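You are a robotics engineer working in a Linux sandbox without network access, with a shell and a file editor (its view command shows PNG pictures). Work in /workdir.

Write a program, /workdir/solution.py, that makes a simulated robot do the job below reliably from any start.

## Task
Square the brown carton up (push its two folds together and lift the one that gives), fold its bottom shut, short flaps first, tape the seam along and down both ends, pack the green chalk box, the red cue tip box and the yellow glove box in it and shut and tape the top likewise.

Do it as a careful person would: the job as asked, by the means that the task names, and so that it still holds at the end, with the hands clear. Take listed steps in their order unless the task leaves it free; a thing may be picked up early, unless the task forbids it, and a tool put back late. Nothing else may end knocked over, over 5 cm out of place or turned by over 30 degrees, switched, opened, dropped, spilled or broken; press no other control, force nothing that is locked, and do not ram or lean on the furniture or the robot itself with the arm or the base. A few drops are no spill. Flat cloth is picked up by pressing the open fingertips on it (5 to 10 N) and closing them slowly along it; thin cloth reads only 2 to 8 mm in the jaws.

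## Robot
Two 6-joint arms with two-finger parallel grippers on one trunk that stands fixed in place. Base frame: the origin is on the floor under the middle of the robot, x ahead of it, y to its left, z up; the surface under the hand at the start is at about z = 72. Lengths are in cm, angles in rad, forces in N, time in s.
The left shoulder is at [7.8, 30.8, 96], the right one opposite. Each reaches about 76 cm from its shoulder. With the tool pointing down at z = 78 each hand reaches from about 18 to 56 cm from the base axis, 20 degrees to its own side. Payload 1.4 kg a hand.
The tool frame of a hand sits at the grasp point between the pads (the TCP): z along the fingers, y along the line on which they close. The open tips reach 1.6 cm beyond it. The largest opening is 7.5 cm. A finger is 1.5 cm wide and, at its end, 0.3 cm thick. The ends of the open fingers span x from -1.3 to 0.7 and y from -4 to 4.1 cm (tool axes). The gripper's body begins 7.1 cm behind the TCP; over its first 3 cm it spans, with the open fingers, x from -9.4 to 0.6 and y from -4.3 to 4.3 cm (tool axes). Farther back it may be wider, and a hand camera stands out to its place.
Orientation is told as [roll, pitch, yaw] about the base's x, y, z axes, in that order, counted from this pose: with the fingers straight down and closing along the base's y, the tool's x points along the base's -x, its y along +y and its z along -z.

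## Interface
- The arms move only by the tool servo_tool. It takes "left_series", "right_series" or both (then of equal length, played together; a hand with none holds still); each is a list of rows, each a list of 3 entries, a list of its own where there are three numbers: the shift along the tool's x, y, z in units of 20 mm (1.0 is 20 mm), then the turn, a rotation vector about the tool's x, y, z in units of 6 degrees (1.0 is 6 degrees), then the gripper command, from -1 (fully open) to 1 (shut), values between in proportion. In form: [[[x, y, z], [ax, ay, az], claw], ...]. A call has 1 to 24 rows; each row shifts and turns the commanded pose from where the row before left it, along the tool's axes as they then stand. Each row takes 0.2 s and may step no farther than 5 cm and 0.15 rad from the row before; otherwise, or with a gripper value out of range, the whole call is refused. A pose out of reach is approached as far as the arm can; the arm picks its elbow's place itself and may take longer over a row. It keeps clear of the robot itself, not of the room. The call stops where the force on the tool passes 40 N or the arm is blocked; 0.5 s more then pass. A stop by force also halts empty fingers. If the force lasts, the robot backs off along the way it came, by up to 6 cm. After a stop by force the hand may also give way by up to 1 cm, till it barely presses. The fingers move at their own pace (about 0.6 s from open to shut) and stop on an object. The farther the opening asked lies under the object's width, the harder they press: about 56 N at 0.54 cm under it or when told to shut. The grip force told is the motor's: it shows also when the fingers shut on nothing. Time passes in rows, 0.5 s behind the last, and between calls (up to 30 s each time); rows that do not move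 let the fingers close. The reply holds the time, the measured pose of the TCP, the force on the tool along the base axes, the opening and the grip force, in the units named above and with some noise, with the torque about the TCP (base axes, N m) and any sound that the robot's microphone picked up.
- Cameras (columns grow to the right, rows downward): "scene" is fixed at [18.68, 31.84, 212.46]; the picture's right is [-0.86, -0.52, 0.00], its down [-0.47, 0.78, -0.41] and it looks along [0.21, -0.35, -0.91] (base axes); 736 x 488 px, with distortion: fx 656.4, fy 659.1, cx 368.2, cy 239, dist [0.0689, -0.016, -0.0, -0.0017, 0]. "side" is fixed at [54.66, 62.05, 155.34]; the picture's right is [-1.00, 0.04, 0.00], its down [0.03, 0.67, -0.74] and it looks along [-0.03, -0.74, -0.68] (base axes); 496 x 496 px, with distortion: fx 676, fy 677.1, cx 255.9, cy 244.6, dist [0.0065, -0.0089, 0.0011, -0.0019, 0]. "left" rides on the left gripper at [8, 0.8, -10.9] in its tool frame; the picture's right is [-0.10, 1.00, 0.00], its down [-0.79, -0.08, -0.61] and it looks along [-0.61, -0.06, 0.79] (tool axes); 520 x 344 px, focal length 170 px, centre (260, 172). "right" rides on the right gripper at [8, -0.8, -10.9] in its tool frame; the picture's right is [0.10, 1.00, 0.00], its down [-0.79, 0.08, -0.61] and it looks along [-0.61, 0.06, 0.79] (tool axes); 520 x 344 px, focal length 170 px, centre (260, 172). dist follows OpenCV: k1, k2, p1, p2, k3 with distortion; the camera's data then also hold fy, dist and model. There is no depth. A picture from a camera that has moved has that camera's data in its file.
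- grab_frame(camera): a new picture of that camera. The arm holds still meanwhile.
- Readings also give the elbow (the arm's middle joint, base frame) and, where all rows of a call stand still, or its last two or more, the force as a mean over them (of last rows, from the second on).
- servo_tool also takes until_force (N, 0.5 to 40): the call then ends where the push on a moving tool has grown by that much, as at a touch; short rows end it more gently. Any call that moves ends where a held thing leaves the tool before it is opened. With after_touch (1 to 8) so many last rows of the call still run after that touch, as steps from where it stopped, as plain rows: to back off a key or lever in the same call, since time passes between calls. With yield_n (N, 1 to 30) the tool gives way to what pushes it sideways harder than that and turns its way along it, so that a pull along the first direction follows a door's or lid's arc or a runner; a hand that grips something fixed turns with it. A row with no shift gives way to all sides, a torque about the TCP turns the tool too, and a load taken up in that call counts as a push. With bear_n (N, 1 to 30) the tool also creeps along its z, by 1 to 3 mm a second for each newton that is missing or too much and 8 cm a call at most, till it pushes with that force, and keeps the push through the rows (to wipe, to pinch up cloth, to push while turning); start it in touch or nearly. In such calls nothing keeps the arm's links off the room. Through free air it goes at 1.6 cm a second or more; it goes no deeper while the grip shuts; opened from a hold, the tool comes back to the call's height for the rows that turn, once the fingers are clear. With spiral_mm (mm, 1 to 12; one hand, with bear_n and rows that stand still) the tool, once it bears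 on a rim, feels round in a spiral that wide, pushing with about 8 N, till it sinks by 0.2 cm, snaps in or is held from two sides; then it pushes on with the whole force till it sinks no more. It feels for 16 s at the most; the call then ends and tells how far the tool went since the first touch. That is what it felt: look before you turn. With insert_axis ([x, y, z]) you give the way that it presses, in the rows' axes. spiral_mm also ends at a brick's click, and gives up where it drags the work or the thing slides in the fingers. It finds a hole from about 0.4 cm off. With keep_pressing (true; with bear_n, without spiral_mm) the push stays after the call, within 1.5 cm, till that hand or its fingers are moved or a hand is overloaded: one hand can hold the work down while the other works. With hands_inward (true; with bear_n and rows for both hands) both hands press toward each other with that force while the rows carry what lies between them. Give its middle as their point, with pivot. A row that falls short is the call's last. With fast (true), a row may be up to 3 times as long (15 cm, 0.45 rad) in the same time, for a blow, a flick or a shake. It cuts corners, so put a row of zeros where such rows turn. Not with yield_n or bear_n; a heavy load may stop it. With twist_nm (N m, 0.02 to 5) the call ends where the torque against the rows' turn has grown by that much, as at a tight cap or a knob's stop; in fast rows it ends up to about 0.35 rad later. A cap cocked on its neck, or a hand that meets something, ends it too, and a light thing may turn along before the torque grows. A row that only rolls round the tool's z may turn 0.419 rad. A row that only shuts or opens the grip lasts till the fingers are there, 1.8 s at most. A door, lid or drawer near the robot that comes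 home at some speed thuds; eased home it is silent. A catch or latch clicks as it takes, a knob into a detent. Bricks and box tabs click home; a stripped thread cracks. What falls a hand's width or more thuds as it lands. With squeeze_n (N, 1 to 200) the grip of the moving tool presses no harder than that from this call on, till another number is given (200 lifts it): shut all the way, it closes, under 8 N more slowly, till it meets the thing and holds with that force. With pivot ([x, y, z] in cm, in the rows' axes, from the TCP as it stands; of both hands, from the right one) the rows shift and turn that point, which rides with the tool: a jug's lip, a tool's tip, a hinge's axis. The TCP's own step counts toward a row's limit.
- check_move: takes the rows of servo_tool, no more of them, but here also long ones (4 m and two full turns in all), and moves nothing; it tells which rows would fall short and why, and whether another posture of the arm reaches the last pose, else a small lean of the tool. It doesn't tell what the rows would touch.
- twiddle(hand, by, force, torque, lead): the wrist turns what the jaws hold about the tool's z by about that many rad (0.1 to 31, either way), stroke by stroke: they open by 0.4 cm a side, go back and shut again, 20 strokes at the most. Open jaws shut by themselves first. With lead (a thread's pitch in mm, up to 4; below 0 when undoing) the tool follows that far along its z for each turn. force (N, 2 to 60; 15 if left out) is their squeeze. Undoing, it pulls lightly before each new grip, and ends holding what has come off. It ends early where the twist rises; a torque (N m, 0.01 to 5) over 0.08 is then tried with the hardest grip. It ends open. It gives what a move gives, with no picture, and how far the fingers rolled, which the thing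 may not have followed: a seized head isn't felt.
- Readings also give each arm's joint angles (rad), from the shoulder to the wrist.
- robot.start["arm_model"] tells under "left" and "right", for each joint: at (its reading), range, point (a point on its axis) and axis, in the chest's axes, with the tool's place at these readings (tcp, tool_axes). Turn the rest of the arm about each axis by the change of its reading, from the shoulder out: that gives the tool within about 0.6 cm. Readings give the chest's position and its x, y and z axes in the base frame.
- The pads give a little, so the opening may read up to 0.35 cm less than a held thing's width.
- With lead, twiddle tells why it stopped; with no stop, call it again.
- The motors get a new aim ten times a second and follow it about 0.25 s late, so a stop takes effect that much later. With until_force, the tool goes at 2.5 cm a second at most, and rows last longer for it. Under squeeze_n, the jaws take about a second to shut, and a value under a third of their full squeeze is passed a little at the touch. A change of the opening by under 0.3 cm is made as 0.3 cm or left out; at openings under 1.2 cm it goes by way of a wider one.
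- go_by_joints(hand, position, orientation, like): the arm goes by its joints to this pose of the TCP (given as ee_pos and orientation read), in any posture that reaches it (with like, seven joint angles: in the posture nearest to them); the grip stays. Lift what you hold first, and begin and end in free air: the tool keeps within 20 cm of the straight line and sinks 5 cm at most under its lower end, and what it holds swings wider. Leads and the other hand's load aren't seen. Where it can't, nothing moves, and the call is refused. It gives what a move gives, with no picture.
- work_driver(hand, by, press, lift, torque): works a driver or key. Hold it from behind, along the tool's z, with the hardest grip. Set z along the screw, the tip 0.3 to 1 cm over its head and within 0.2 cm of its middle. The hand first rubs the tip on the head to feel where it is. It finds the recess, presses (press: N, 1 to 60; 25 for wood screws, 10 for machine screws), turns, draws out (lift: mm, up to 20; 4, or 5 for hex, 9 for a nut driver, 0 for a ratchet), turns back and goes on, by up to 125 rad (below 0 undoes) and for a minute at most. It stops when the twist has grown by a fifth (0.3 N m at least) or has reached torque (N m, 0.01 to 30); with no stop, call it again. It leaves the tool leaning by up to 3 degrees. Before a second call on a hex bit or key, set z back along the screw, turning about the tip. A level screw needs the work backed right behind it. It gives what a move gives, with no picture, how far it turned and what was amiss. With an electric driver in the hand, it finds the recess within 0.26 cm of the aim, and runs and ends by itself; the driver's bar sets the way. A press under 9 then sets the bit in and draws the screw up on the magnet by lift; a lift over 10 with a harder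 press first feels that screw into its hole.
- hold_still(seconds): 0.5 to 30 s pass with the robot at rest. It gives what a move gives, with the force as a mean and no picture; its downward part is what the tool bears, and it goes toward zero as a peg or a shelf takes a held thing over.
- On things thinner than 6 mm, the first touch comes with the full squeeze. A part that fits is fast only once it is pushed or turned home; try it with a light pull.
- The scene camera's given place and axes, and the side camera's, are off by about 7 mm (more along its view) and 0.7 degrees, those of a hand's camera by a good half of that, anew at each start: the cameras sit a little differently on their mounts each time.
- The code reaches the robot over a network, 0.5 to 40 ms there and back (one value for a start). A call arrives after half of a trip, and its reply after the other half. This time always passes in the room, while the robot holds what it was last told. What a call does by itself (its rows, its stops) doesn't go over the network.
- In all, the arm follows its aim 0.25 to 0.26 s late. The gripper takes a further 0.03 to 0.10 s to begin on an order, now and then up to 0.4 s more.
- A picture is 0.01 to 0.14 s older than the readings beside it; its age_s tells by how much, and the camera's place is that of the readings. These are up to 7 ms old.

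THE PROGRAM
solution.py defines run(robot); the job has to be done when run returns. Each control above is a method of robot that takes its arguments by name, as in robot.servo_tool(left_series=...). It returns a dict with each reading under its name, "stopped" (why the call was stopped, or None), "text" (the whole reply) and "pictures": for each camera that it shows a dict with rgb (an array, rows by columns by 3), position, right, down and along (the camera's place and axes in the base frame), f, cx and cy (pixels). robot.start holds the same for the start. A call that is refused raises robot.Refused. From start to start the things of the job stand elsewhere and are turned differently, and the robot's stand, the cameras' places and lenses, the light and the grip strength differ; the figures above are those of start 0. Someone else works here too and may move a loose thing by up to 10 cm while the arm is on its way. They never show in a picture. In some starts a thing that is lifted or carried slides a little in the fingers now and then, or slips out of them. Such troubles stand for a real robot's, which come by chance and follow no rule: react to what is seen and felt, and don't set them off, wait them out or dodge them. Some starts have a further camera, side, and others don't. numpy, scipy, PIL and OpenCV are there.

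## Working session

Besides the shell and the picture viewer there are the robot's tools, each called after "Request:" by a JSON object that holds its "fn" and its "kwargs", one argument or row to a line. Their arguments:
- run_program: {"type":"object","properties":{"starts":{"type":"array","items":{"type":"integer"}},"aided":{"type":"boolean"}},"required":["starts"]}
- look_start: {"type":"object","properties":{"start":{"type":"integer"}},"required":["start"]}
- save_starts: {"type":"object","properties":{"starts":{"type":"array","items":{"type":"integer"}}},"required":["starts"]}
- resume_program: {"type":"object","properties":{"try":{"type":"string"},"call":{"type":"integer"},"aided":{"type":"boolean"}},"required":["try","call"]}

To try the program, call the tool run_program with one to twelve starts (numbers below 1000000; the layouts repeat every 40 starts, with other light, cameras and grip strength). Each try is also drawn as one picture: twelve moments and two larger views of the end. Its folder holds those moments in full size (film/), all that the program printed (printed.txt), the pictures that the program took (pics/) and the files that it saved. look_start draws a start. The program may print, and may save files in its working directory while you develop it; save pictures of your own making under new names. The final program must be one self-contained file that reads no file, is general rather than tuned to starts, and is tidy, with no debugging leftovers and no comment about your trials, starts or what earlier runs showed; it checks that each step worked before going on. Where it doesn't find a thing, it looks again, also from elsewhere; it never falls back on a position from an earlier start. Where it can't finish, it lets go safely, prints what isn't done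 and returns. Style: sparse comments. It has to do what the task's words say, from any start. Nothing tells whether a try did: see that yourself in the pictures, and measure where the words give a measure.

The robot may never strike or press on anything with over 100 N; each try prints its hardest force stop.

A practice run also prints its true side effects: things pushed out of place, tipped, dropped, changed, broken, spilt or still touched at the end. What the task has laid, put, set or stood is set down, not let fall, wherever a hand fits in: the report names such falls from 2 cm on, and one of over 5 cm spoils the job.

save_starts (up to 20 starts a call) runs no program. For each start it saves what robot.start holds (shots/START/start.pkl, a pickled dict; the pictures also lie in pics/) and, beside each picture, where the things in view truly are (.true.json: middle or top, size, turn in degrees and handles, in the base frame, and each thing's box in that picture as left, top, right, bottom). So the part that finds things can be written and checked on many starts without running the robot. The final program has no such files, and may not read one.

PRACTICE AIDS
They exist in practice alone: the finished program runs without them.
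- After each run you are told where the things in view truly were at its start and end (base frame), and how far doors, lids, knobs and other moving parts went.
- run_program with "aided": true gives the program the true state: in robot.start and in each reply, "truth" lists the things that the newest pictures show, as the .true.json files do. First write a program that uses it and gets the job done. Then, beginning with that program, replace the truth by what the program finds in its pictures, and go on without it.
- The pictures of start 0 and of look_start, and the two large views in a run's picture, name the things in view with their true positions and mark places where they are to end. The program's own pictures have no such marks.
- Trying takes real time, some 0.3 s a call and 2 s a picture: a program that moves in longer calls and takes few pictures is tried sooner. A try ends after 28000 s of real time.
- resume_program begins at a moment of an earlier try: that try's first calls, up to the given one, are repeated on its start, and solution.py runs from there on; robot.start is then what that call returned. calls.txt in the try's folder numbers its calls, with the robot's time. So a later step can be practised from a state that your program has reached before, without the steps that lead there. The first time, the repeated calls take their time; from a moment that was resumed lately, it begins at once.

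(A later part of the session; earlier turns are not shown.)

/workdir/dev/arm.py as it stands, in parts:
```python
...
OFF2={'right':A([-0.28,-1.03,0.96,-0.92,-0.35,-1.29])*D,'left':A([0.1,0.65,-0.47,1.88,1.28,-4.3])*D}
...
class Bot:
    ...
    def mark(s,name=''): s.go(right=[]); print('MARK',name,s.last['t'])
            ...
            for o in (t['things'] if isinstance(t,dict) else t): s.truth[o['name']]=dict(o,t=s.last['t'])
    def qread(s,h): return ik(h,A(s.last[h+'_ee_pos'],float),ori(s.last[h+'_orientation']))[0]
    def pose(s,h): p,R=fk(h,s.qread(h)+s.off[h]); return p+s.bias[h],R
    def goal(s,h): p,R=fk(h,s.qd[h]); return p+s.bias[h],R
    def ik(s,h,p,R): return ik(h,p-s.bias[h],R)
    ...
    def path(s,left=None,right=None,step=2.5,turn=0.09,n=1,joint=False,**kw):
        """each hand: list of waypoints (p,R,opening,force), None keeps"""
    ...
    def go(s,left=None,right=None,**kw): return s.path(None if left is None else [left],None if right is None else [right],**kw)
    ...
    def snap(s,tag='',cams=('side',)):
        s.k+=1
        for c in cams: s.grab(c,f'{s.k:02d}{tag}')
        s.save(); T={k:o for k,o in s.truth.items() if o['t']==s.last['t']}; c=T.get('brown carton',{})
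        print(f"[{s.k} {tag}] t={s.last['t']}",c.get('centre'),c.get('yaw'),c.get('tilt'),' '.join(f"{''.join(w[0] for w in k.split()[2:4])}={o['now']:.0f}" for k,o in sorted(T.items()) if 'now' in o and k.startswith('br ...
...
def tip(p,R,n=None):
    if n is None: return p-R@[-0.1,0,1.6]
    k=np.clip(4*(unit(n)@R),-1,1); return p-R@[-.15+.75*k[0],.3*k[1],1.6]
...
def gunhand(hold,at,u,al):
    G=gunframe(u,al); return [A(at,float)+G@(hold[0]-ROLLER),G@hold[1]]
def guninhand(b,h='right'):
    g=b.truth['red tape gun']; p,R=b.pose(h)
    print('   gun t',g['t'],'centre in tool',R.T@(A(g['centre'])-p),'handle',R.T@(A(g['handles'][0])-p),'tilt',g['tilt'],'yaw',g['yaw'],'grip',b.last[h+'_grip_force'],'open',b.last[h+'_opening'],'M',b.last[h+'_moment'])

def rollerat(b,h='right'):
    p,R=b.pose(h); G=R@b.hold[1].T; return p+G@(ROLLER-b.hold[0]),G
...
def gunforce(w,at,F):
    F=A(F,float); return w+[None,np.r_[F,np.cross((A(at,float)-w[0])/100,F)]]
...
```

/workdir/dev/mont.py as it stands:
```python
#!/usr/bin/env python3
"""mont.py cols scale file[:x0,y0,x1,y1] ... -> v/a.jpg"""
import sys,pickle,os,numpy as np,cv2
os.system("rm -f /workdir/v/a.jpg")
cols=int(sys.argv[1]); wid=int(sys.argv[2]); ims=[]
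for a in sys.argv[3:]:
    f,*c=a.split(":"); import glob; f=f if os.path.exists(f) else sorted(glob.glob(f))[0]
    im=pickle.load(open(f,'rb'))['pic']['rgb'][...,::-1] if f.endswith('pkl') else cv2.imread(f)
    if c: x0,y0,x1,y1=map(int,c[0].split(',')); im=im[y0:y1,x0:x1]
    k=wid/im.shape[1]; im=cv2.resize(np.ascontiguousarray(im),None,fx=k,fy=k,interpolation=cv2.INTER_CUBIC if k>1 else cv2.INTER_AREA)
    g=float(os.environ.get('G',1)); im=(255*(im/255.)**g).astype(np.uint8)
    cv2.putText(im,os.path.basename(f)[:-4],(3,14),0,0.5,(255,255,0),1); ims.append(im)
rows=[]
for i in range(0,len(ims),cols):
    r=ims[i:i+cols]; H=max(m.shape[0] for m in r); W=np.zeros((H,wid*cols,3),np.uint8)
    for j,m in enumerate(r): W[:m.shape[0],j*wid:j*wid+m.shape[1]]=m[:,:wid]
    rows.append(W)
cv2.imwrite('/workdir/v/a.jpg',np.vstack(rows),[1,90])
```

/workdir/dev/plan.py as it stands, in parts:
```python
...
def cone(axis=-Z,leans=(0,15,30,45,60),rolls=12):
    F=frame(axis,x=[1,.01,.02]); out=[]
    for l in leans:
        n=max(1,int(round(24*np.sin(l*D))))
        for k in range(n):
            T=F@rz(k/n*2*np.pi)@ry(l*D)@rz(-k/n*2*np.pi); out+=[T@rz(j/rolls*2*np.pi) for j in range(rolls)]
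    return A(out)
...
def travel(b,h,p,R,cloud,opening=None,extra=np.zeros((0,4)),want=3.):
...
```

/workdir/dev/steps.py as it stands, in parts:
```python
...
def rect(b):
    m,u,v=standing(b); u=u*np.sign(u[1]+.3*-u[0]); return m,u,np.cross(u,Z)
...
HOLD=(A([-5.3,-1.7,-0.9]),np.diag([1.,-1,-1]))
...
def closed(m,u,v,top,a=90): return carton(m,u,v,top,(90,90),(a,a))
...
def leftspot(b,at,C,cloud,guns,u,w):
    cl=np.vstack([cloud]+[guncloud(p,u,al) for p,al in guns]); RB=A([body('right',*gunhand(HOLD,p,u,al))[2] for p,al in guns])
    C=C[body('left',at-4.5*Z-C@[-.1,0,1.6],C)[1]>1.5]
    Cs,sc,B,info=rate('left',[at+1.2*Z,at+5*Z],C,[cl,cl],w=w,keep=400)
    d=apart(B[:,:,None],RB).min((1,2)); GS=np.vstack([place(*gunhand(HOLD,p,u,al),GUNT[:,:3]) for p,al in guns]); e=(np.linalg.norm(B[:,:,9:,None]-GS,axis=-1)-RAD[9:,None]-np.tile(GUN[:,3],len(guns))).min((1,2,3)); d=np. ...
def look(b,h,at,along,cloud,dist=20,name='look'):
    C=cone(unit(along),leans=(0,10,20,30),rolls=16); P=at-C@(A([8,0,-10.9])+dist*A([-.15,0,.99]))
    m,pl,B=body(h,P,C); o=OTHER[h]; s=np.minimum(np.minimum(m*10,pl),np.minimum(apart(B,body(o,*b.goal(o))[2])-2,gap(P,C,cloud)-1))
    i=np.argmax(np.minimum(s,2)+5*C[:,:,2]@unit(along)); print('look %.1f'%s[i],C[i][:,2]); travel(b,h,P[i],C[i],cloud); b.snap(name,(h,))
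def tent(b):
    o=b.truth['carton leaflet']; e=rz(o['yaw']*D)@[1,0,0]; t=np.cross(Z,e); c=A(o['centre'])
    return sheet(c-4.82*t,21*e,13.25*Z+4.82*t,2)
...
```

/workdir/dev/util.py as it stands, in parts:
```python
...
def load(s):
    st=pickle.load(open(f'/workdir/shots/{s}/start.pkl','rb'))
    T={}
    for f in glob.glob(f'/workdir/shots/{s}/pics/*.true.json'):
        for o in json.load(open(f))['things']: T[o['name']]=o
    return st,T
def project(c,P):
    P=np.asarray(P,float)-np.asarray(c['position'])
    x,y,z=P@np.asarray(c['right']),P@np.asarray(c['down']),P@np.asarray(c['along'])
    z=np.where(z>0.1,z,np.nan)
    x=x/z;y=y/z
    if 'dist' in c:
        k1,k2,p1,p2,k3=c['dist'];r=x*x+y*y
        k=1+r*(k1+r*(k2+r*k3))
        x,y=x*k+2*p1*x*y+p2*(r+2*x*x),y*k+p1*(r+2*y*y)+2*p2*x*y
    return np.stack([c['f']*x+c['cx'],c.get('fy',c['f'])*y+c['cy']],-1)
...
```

```bash
cd /workdir; ls runs/065_start2/*.pkl | tail -8 | xargs -n1 basename | tr '\n' ' '; G=0.8 python3 dev/mont.py 3 500 'runs/065_start2/114*side.pkl:100,60,400,320' 'runs/065_start2/115*side.pkl:100,60,400,320' 'runs/065_start2/116*side.pkl:150,100,400,320' 'runs/065_start2/116*scene.pkl:250,100,550,340'  'runs/065_start2/116*left.pkl' 'runs/065_start2/film/11*:250,100,550,340'
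```

```text
114-5_side.pkl 115off_scene.pkl 115off_side.pkl 116end_left.pkl 116end_scene.pkl 116end_side.pkl 117look_left.pkl 99_side.pkl 
```

View /workdir/v/a.jpg

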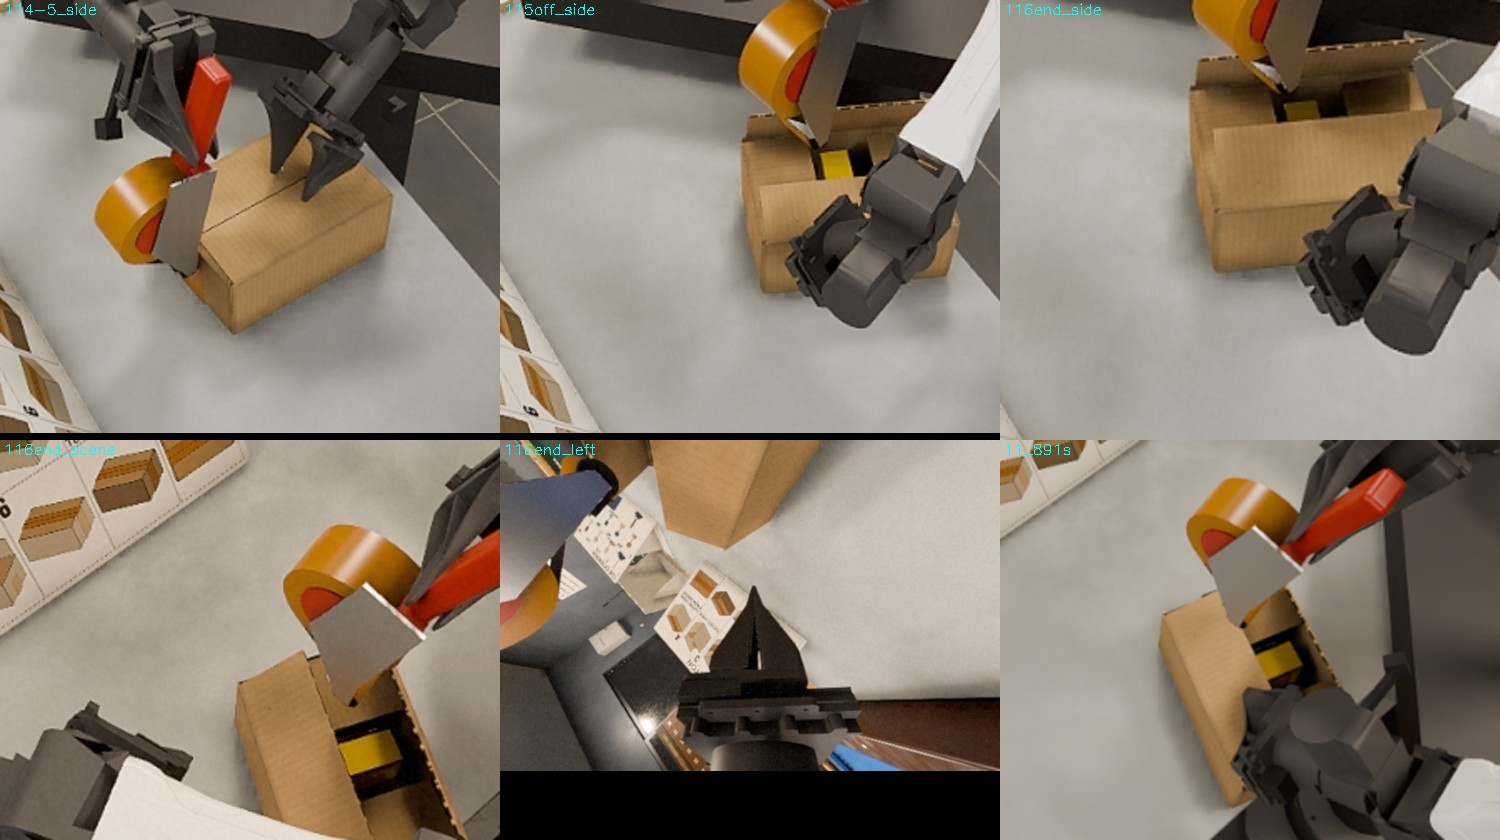

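```bash
cd /workdir; grep -E ' 831\.2 ' runs/065_start2/calls.txt; cat > solution.py <<'E'
import sys,os,time
sys.path.insert(0,'/workdir/dev')
from steps import *
def run(robot):
    b=Bot(robot); b.snap(); m,u,v=rect(b); top=10.3; L=tent(b)
    T=m+10.7*Z; cl=np.vstack([closed(m,u,v,top),L])
    def at(): r,G=rollerat(b); return A([(r-T)@k for k in (u,v,Z)])
    def gun(s,z,al,F=(0,0),step=.6,**kw):
        p=T+s*u+z*Z; b.go(right=gunforce(gunhand(HOLD,p,u,al),p,F[0]*u+F[1]*Z),left=[None,None,None,-14*Z-F[0]*u],step=step,**kw)
        r,G=rollerat(b); print('   ',(s,z,al,F),np.round(at(),1),'p %.0f'%(np.arctan2(-G[2,0],G[2,1])/D),'F',np.round([A(b.last['right_force'])@k for k in (u,v,Z)]),'L %.1f'%((b.pose('left')[0]-T)@u))
    gun(-15,-5,84); gun(-12.6,-5,84); gun(-12.6,-5,84,(8,0)); gun(-12.6,-3.5,84,(8,0)); gun(-12.6,-2,84,(8,0)); sw=at()[0]; b.snap('wall')
    for z,F in ((-.5,6),(.5,4),(1.2,3),(1.8,3),(2.4,3),(3,3)):
        gun(round(sw,1),z,84,(F,0))
        if at()[0]>sw+.8 and at()[2]>.6: break
    gun(round(sw+1.8,1),1.2,82,(0,-4)); gun(round(sw+1.8,1),1.2,82,(0,-8))
    gun(-5,1.2,78,(1,-8)); b.snap('-5',('side',)); b.mark('-5')
    assert at()[2]>.5
    p=T+2*u+5.5*v
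    R=leftspot(b,p,cone(leans=(25,35,45,55)),cl,[(T+k*u+1.2*Z,a) for k,a in ((-4,78),(0,70),(4,65),(8,58),(12,52))]+[(T+12.6*u-7*Z,al) for al in (65,50)],u,0)
    p0,R0=b.goal('left'); b.go(left=[p0+3*Z+v,None,None,0*Z])
    b.go(left=[tip(p+2.5*Z,R,-Z),R,0]); b.go(left=[tip(p,R,-Z),None,None,-3*Z],step=.6); b.go(left=[None,None,None,-14*Z])
    gun(9,1.2,50,(1,-8))
    gun(11,1.2,46,(1,-5)); gun(13,1,46,(0,-1)); gun(13,-.8,46,(0,-1)); gun(12.6,-1,46,(-7,0))
    gun(12.6,-4.5,46,(-7,-1)); b.mark('down')
    for al in (52,58,64): gun(12.7,-4.5,al,(-7,-1))
    gun(16,-4,64); gun(16,5,60,step=1.5); gun(8,9,70,step=2); b.snap('off',('side','scene'))
    p,R0=b.goal('left'); b.go(left=[p+3*Z+v,None,None,0*Z]); b.go(left=[p+5*Z+8*v]); b.snap('end',('side','scene','left'))
    b.mark()
E
python3 -O dev/fake.py 831.2 2>&1 | grep -v '^    (' | cut -c1-200
```

```text
508 831.2 s servo_tool
   !! 833.2 {'left plate': 0.4}
   !! 834.5 {'left plate': 0.4}
   !! 843.8 {'left plate': 0.4}
   !! 844.9 {'left plate': 0.4}
   !! 846.2 {'left plate': 0.5}
MARK -5 847.4
spot 3.8 apart 8.1 [ 0.45 22.68  1.27] [-0.19 -0.68 -0.71] [ 0.42  0.6  -0.69]
MARK down 873.0
MARK  886.5
dry run ok
```

Request:
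{"fn": "resume_program", "kwargs": {
  "try": "065_start2",
  "call": 508,
  "aided": true
}}

```text
start 2: the program crashed; ended at 849 s after 16 calls; force stops 0; side effects: parcel back top is still touched; parcel front top is still touched; parcel gun is still touched; picture: runs/066_start2/film.png
truly, at the start (base frame, cm): brown carton middle [49.1, -1.1, 72.2], turned -135.0 degrees; green chalk box middle [50.1, 25.5, 73.4], turned 30.0 degrees; brown carton inside top [46.0, 2.1, 79.8], turned -135.0 degrees; red cue tip box middle [65.9, 17.1, 73.5], turned -142.0 degrees; yellow glove box middle [70.9, 5.9, 73.7], turned -83.0 degrees; brown carton back bottom flap middle [32.3, -5.4, 73.1], turned to 0.0 degrees (shut 90.0, open 0.0); brown carton left bottom flap middle [45.6, 7.4, 72.8], turned to 0.0 degrees (shut 90.0, open 0.0); brown carton right bottom flap middle [30.1, -8.1, 72.4], turned to -0.0 degrees (shut 90.0, open 0.0); brown carton front bottom flap middle [42.9, 5.2, 72.2], turned to 0.0 degrees (shut 90.0, open 0.0); brown carton back wall middle [38.5, -11.7, 73.1], turned to 178.0 degrees (shut 90.0, open 0.0); red tape gun middle [19.7, -24.6, 74.9], turned -45.0 degrees; brown carton left wall middle [51.6, 1.4, 72.8], turned to 2.0 degrees (shut 90.0, open 0.0); brown carton back top flap middle [44.8, -17.9, 73.1], turned to 0.0 degrees (shut 90.0, open 0.0); brown carton front top flap middle [55.4, -7.3, 72.2], turned to 0.0 degrees (shut 90.0, open 0.0); brown carton left top flap middle [57.6, -4.6, 72.8], turned to 0.0 degrees (shut 90.0, open 0.0)
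truly, at the end (base frame, cm): brown carton middle [39.1, 4.9, 77.2], turned -38.0 degrees; brown carton front top flap middle [36.7, 1.9, 82.3], turned to 90.3 degrees (shut 90.0, open 0.0); brown carton right top flap middle [40.2, -6.0, 81.9], turned to 90.0 degrees (shut 90.0, open 0.0); brown carton back top flap middle [32.4, -4.5, 82.3], turned to 90.3 degrees (shut 90.0, open 0.0); red tape gun middle [47.0, -11.4, 92.5], turned -91.0 degrees; brown carton left top flap middle [28.8, 3.4, 81.6], turned to 94.5 degrees (shut 90.0, open 0.0); brown carton right wall middle [43.3, -8.2, 77.2], turned to 87.6 degrees (shut 90.0, open 0.0); brown carton back wall middle [30.0, -7.5, 77.2], turned to 92.4 degrees (shut 90.0, open 0.0); brown carton left wall middle [25.8, 5.7, 77.2], turned to 87.6 degrees (shut 90.0, open 0.0); carton leaflet middle [67.8, -30.5, 85.3], turned -135.0 degrees
truly, parts that move: brown carton back bottom flap turns from 90 (shut) to 0 (open) degrees: 0 at the start, 0 to 90.1 on the way, 90 at the end; brown carton left bottom flap turns from 90 (shut) to 0 (open) degrees: 0 at the start, 0 to 89.8 on the way, 89.7 at the end; brown carton right bottom flap turns from 90 (shut) to 0 (open) degrees: -0 at the start, -0 to 89.8 on the way, 89.7 at the end; brown carton front bottom flap turns from 90 (shut) to 0 (open) degrees: 0 at the start, 0 to 0 on the way, 0 at the end; brown carton back wall turns from 90 (shut) to 0 (open) degrees: 178 at the start, 92.4 to 178 on the way, 92.4 at the end; brown carton left wall turns from 90 (shut) to 0 (open) degrees: 2 at the start, 2 to 87.6 on the way, 87.6 at the end; brown carton back top flap turns from 90 (shut) to 0 (open) degrees: 0 at the start, 0 to 90.3 on the way, 90.3 at the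 end; brown carton front top flap turns from 90 (shut) to 0 (open) degrees: 0 at the start, 0 to 90.3 on the way, 90.3 at the end
state /workdir/state/831.2_35.96_56.63_-14.14.pkl 0.009999999999999787
[114 ] t=831.2 [46.6, 0.1, 77.2] -34.0 90 bb=90 bt=90 bw=92 ft=90 lb=90 lt=94 lw=88 rb=90 rt=90 rw=88
    (-15, -5, 84, (0, 0)) [-14.5   0.2  -4.4] p 84 F [-1. -1.  0.] L 7.7
SOUND rip
    (-12.6, -5, 84, (0, 0)) [-13.    0.3  -5. ] p 84 F [-8.  4. -7.] L 7.7
    (-12.6, -5, 84, (8, 0)) [-7.5 -0.4 -6.1] p 92 F [-8.  3. -6.] L 7.0
SOUND rip
    (-12.6, -3.5, 84, (8, 0)) [-6.2 -1.1 -5.3] p 96 F [-4. -1. -9.] L 7.0
    (-12.6, -2, 84, (8, 0)) [-6.2 -1.1 -3.8] p 96 F [-3.  1. -9.] L 7.0
[115 wall] t=839.3 [41.5, 3.2, 77.2] -38.0 90 bb=90 bt=90 bw=92 ft=90 lt=94 lw=88 rb=90 rt=90 rw=88
SOUND snap, rip
    (np.float64(-6.2), -0.5, 84, (6, 0)) [-2.9 -0.9 -1.7] p 90 F [-9.  4. -6.] L 7.0
    (np.float64(-6.2), 0.5, 84, (4, 0)) [-3.1 -0.4 -0.4] p 89 F [-3. -1. -8.] L 7.1
    (np.float64(-6.2), 1.2, 84, (3, 0)) [-3.2 -0.3  0.3] p 89 F [-2. -0. -9.] L 7.2
    (np.float64(-6.2), 1.8, 84, (3, 0)) [-2.8 -0.4  1. ] p 90 F [-1. -1. -9.] L 7.2
    (np.float64(-4.4), 1.2, 82, (0, -4)) [-3.2 -1.9 -1.6] p 85 F [-6.  6. -5.] L 7.3
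    (np.float64(-4.4), 1.2, 82, (0, -8)) [-3.  -2.9 -2.7] p 85 F [-4.  3. -4.] L 7.3
    (-5, 1.2, 78, (1, -8)) [-2.9 -3.6 -3.8] p 84 F [-8.  5. -7.] L 7.2
[116 -5] t=848.6 [39.1, 4.9, 77.2] -38.0 90 bb=90 bt=90 bw=92 ft=90 lt=94 lw=88 rb=90 rt=90 rw=88
MARK -5 849.4
Traceback (most recent call last):
  File "solution.py", line 17, in run
    assert at()[2]>.5
           ^^^^^^^^^^
AssertionError
```

```bash
cd /workdir
tail -1 runs/066_start2/calls.txt; cat > solution.py <<'E'
import sys,os,time
sys.path.insert(0,'/workdir/dev')
from steps import *
def run(robot):
    b=Bot(robot); b.snap(); m,u,v=rect(b); top=10.3; L=tent(b); guninhand(b)
    T=m+10.7*Z; cl=np.vstack([closed(m,u,v,top),L]); r,G=rollerat(b)
    b.go(right=gunhand(HOLD,r-2*u,u,84)+[None,0*Z],step=.6); print('2'); b.snap('off',('side','right')); b.go(right=gunhand(HOLD,r-6*u,u,84),step=1); print('6'); b.snap('off',('side','right')); b.go(right=gunhand(HOLD,r-6*u+14*Z,u,84),step=1.5); print('up'); b.snap('up',('side','right'))
    look(b,'left',r-6*u+15*Z,-v-.3*Z,cl,12) if 0 else None
    p=A([28,-42,75.2]); G=rz(-87*D); travel(b,'right',p+G@HOLD[0]+16*Z,G@HOLD[1],cl,extra=GUNT)
    b.go(right=[p+G@HOLD[0]+2*Z],step=2); b.go(right=[p+G@HOLD[0]-.3*Z],step=.5); b.load['right']=(0,0*Z); b.go(right=[]);  b.go(right=[None,None,5],n=4); b.go(right=[p+G@HOLD[0]+20*Z])
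    look(b,'right',T-11.4*u-5*Z,u+.6*v-Z,cl,14); look(b,'right',p+G@[14,-4,0],-Z,cl,12); b.mark()
E
python3 -O dev/fake.py 849.4 2>&1 | cut -c1-200
```

```text
524 849.4 s servo_tool
   gun t 849.4 centre in tool [ 8.89 -2.   -1.48] handle [-0.49 -0.74 -0.66] tilt 81 yaw -91.0 grip 0 open 0.0 M [0, 0, 0]
2
6
up
travel right room 5.0 (ends 11.9 6.4)
look 2.1 [-0.1   0.74 -0.67]
travel right room 3.5 (ends 9.2 3.2)
look 2.5 [ 0.  0. -1.]
travel right room 3.0 (ends 3.2 2.7)
MARK  879.7
dry run ok
```

Request:
{"fn": "resume_program", "kwargs": {
  "try": "066_start2",
  "call": 524,
  "aided": true
}}

```text
start 2: the program ran to its end; ended at 884 s after 22 calls; force stops 0; side effects: parcel back top is still touched; parcel front top is still touched; parcel gun is still touched; picture: runs/067_start2/film.png
truly, at the start (base frame, cm): brown carton middle [49.1, -1.1, 72.2], turned -135.0 degrees; green chalk box middle [50.1, 25.5, 73.4], turned 30.0 degrees; brown carton inside top [46.0, 2.1, 79.8], turned -135.0 degrees; red cue tip box middle [65.9, 17.1, 73.5], turned -142.0 degrees; yellow glove box middle [70.9, 5.9, 73.7], turned -83.0 degrees; brown carton back bottom flap middle [32.3, -5.4, 73.1], turned to 0.0 degrees (shut 90.0, open 0.0); brown carton left bottom flap middle [45.6, 7.4, 72.8], turned to 0.0 degrees (shut 90.0, open 0.0); brown carton right bottom flap middle [30.1, -8.1, 72.4], turned to -0.0 degrees (shut 90.0, open 0.0); brown carton front bottom flap middle [42.9, 5.2, 72.2], turned to 0.0 degrees (shut 90.0, open 0.0); brown carton back wall middle [38.5, -11.7, 73.1], turned to 178.0 degrees (shut 90.0, open 0.0); red tape gun middle [19.7, -24.6, 74.9], turned -45.0 degrees; brown carton left wall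 middle [51.6, 1.4, 72.8], turned to 2.0 degrees (shut 90.0, open 0.0); brown carton back top flap middle [44.8, -17.9, 73.1], turned to 0.0 degrees (shut 90.0, open 0.0); brown carton front top flap middle [55.4, -7.3, 72.2], turned to 0.0 degrees (shut 90.0, open 0.0); brown carton left top flap middle [57.6, -4.6, 72.8], turned to 0.0 degrees (shut 90.0, open 0.0)
truly, at the end (base frame, cm): brown carton middle [39.1, 4.9, 77.2], turned -38.0 degrees; brown carton front top flap middle [36.7, 1.9, 82.3], turned to 90.3 degrees (shut 90.0, open 0.0); brown carton right top flap middle [40.2, -6.0, 81.9], turned to 90.0 degrees (shut 90.0, open 0.0); brown carton back top flap middle [32.4, -4.5, 82.3], turned to 90.3 degrees (shut 90.0, open 0.0); red tape gun middle [20.9, -50.5, 74.9], turned -88.0 degrees; brown carton left top flap middle [28.8, 3.4, 81.6], turned to 94.5 degrees (shut 90.0, open 0.0); brown carton right wall middle [43.3, -8.2, 77.2], turned to 87.6 degrees (shut 90.0, open 0.0); brown carton back wall middle [30.0, -7.5, 77.2], turned to 92.4 degrees (shut 90.0, open 0.0); brown carton left wall middle [25.8, 5.7, 77.2], turned to 87.6 degrees (shut 90.0, open 0.0); cracked collar middle [7.4, -51.3, 72.9], turned -135.0 degrees; cue extension leaflet middle [17.9, -80.2, 85.3], turned -135.0 degrees; carton leaflet middle [67.8, -30.5, 85.3], turned -135.0 degrees; brass balance weight middle [-15.9, -46.3, 72.7], turned -135.0 degrees
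truly, parts that move: brown carton back bottom flap turns from 90 (shut) to 0 (open) degrees: 0 at the start, 0 to 0 on the way, 0 at the end; brown carton left bottom flap turns from 90 (shut) to 0 (open) degrees: 0 at the start, 0 to 0 on the way, 0 at the end; brown carton right bottom flap turns from 90 (shut) to 0 (open) degrees: -0 at the start, -0 to -0 on the way, -0 at the end; brown carton front bottom flap turns from 90 (shut) to 0 (open) degrees: 0 at the start, 0 to 0 on the way, 0 at the end; brown carton back wall turns from 90 (shut) to 0 (open) degrees: 178 at the start, 92.4 to 178 on the way, 92.4 at the end; brown carton left wall turns from 90 (shut) to 0 (open) degrees: 2 at the start, 2 to 87.6 on the way, 87.6 at the end; brown carton back top flap turns from 90 (shut) to 0 (open) degrees: 0 at the start, 0 to 90.3 on the way, 90.3 at the end; brown carton front top flap turns from 90 (shut) to 0 (open) degrees: 0 at the start, 0 to 90.3 on the way, 90.3 at the end
state /workdir/state/849.4_36.41_46.16_-8.4.pkl 0.010000000000005116
[117 ] t=849.4 [39.1, 4.9, 77.2] -38.0 90 bb=90 bt=90 bw=92 ft=90 lt=94 lw=88 rb=90 rt=90 rw=88
   gun t 849.4 centre in tool [ 6.17 -1.75 -0.83] handle [-3.18 -0.07 -0.67] tilt 81 yaw -91.0 grip 59.1 open 2.16 M [0.02, -0.24, 0.1]
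SOUND snap
2
[118 off] t=852.4 [39.1, 4.9, 77.2] -38.0 90 bt=90 bw=92 ft=90 lt=94 lw=88 rt=90 rw=88
6
[119 off] t=853.8 [39.1, 4.9, 77.2] -38.0 90 bt=90 bw=92 ft=90 lt=94 lw=88 rt=90 rw=88
up
[120 up] t=856.4 [39.1, 4.9, 77.2] -38.0 90 bt=90 bw=92 ft=90 lt=94 lw=88 rt=90 rw=88
travel right room 4.9 (ends 12.1 6.4)
look 2.1 [-0.1   0.74 -0.67]
travel right room 3.5 (ends 9.2 3.2)
[121 look] t=877.8 [39.1, 4.9, 77.2] -38.0 90 bt=90 bw=92 ft=90 lt=94 lw=88 rt=90 rw=88
look 2.5 [ 0.  0. -1.]
travel right room 3.0 (ends 3.2 2.7)
[122 look] t=882.9 [39.1, 4.9, 77.2] -38.0 90 bt=90 bw=92 ft=90 lt=94 lw=88 rt=90 rw=88
MARK  883.7
```

```bash
cd /workdir; G=0.8 python3 dev/mont.py 3 520 'runs/067_start2/121*right.pkl' 'runs/067_start2/122*right.pkl' 'runs/067_start2/119*right.pkl' 'runs/067_start2/118*side.pkl:170,100,400,320' 'runs/067_start2/119*side.pkl:170,100,400,320' 'runs/067_start2/120*side.pkl:130,20,400,280'
```

```text
(no output)
```

View /workdir/v/a.jpg

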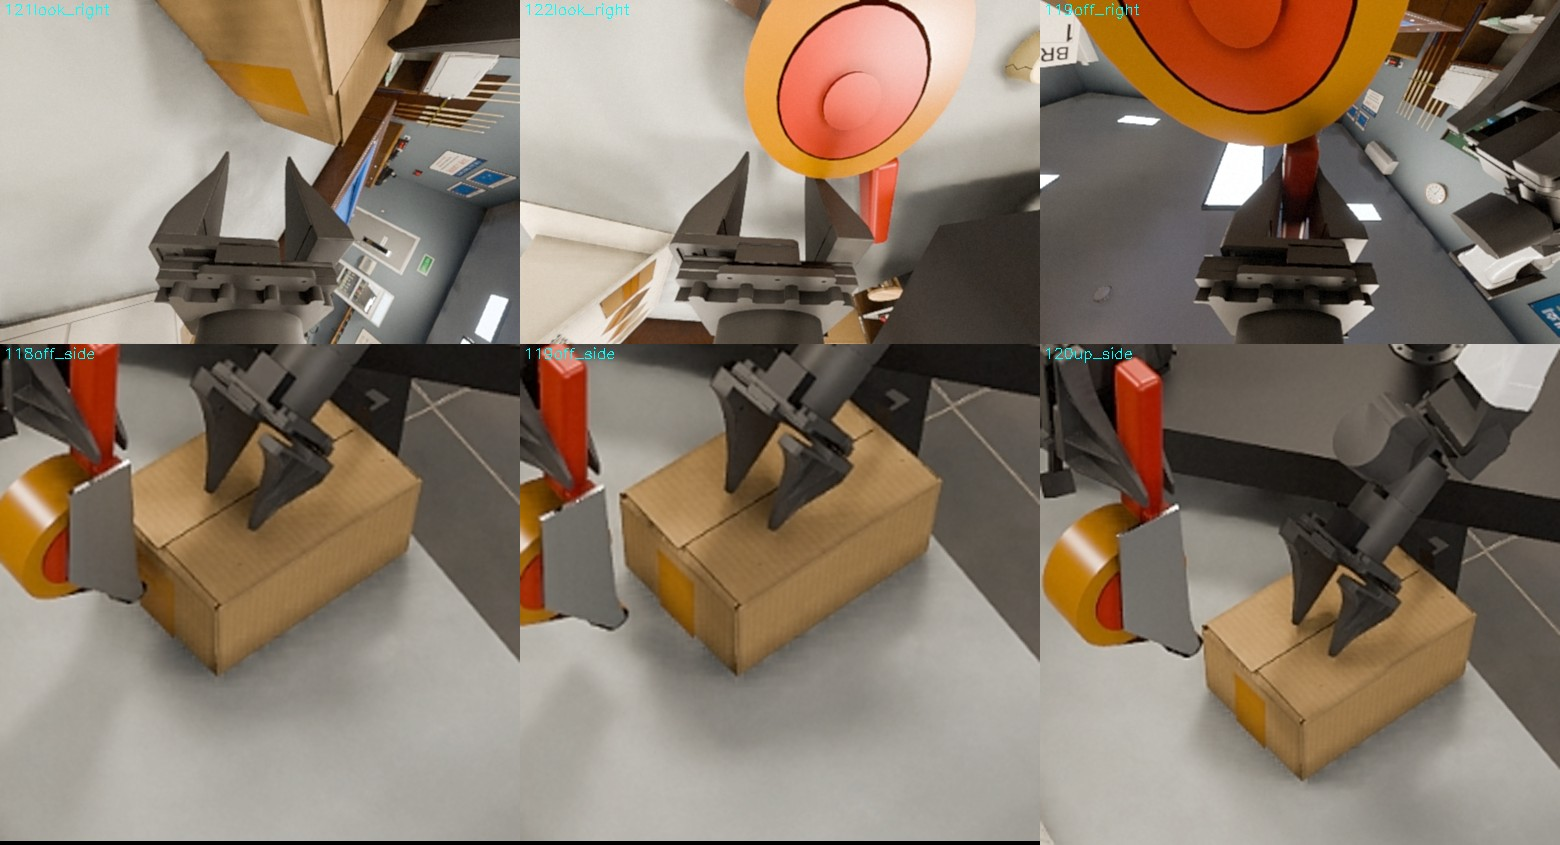

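```bash
cd /workdir; python3 - <<'E'
import sys; sys.path.insert(0,'dev')
from util import *
from plan import *
def truecam(d,h):
    c=dict(d['pic']); p,R=A(d['read'][h+'_ee_pos']),ori(d['read'][h+'_orientation']); q=ik(h,p,R)[0]; p1,R1=fk(h,q+OFF2[h]); M=R1@R.T
    c['position']=p1+M@(A(c['position'])-p)
    for k in('right','down','along'): c[k]=M@A(c[k])
    return c
def wall(f,h,g,top):
    d=pickle.load(open(f,'rb')); T=d['truth']; c=truecam(d,h) if h in HANDS else d['pic']
    m=(A(T['brown carton']['centre'])+T['brown carton back wall']['centre'])/2; m[2]=72; u=rz(T['brown carton']['yaw']*D)@[1,0,0]; u*=np.sign(u[1]); v=np.cross(u,Z)
    zz,vv=np.meshgrid(np.arange(top+2,top-13,-.04),np.arange(-9,9,.04),indexing='ij'); P=m+g*11.4*u+zz[...,None]*Z+vv[...,None]*v
    uv=np.nan_to_num(project(c,P)).astype(np.float32); im=cv2.remap(c['rgb'],uv[...,0],uv[...,1],cv2.INTER_CUBIC)[...,::-1].copy()
    for k in range(0,12): cv2.line(im,(0,50+25*k),(12,50+25*k),(255,255,0),1); cv2.putText(im,str(-k),(14,54+25*k),0,.35,(255,255,0),1)
    return im
a=wall('runs/067_start2/121look_right.pkl','right',-1,10.7); b=wall('runs/059_start2/59look_left.pkl','left',1,18.1); c=wall('runs/064_start2/88in_side.pkl','side',-1,10.7)
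L=cv2.imread('runs/064_start2/pics/'+sorted(f for f in __import__('os').listdir('runs/064_start2/pics') if f.endswith('left.png'))[-1])[30:280,330:520]; L=cv2.resize(cv2.rotate(L,cv2.ROTATE_90_COUNTERCLOCKWISE),None,fx=375/190,fy=375/190,interpolation=cv2.INTER_CUBIC)
cv2.imwrite('v/a.jpg',np.hstack([a[:375],b[:375],c[:375],L[:375]]),[1,90])
E
```

```text
(no output)
```

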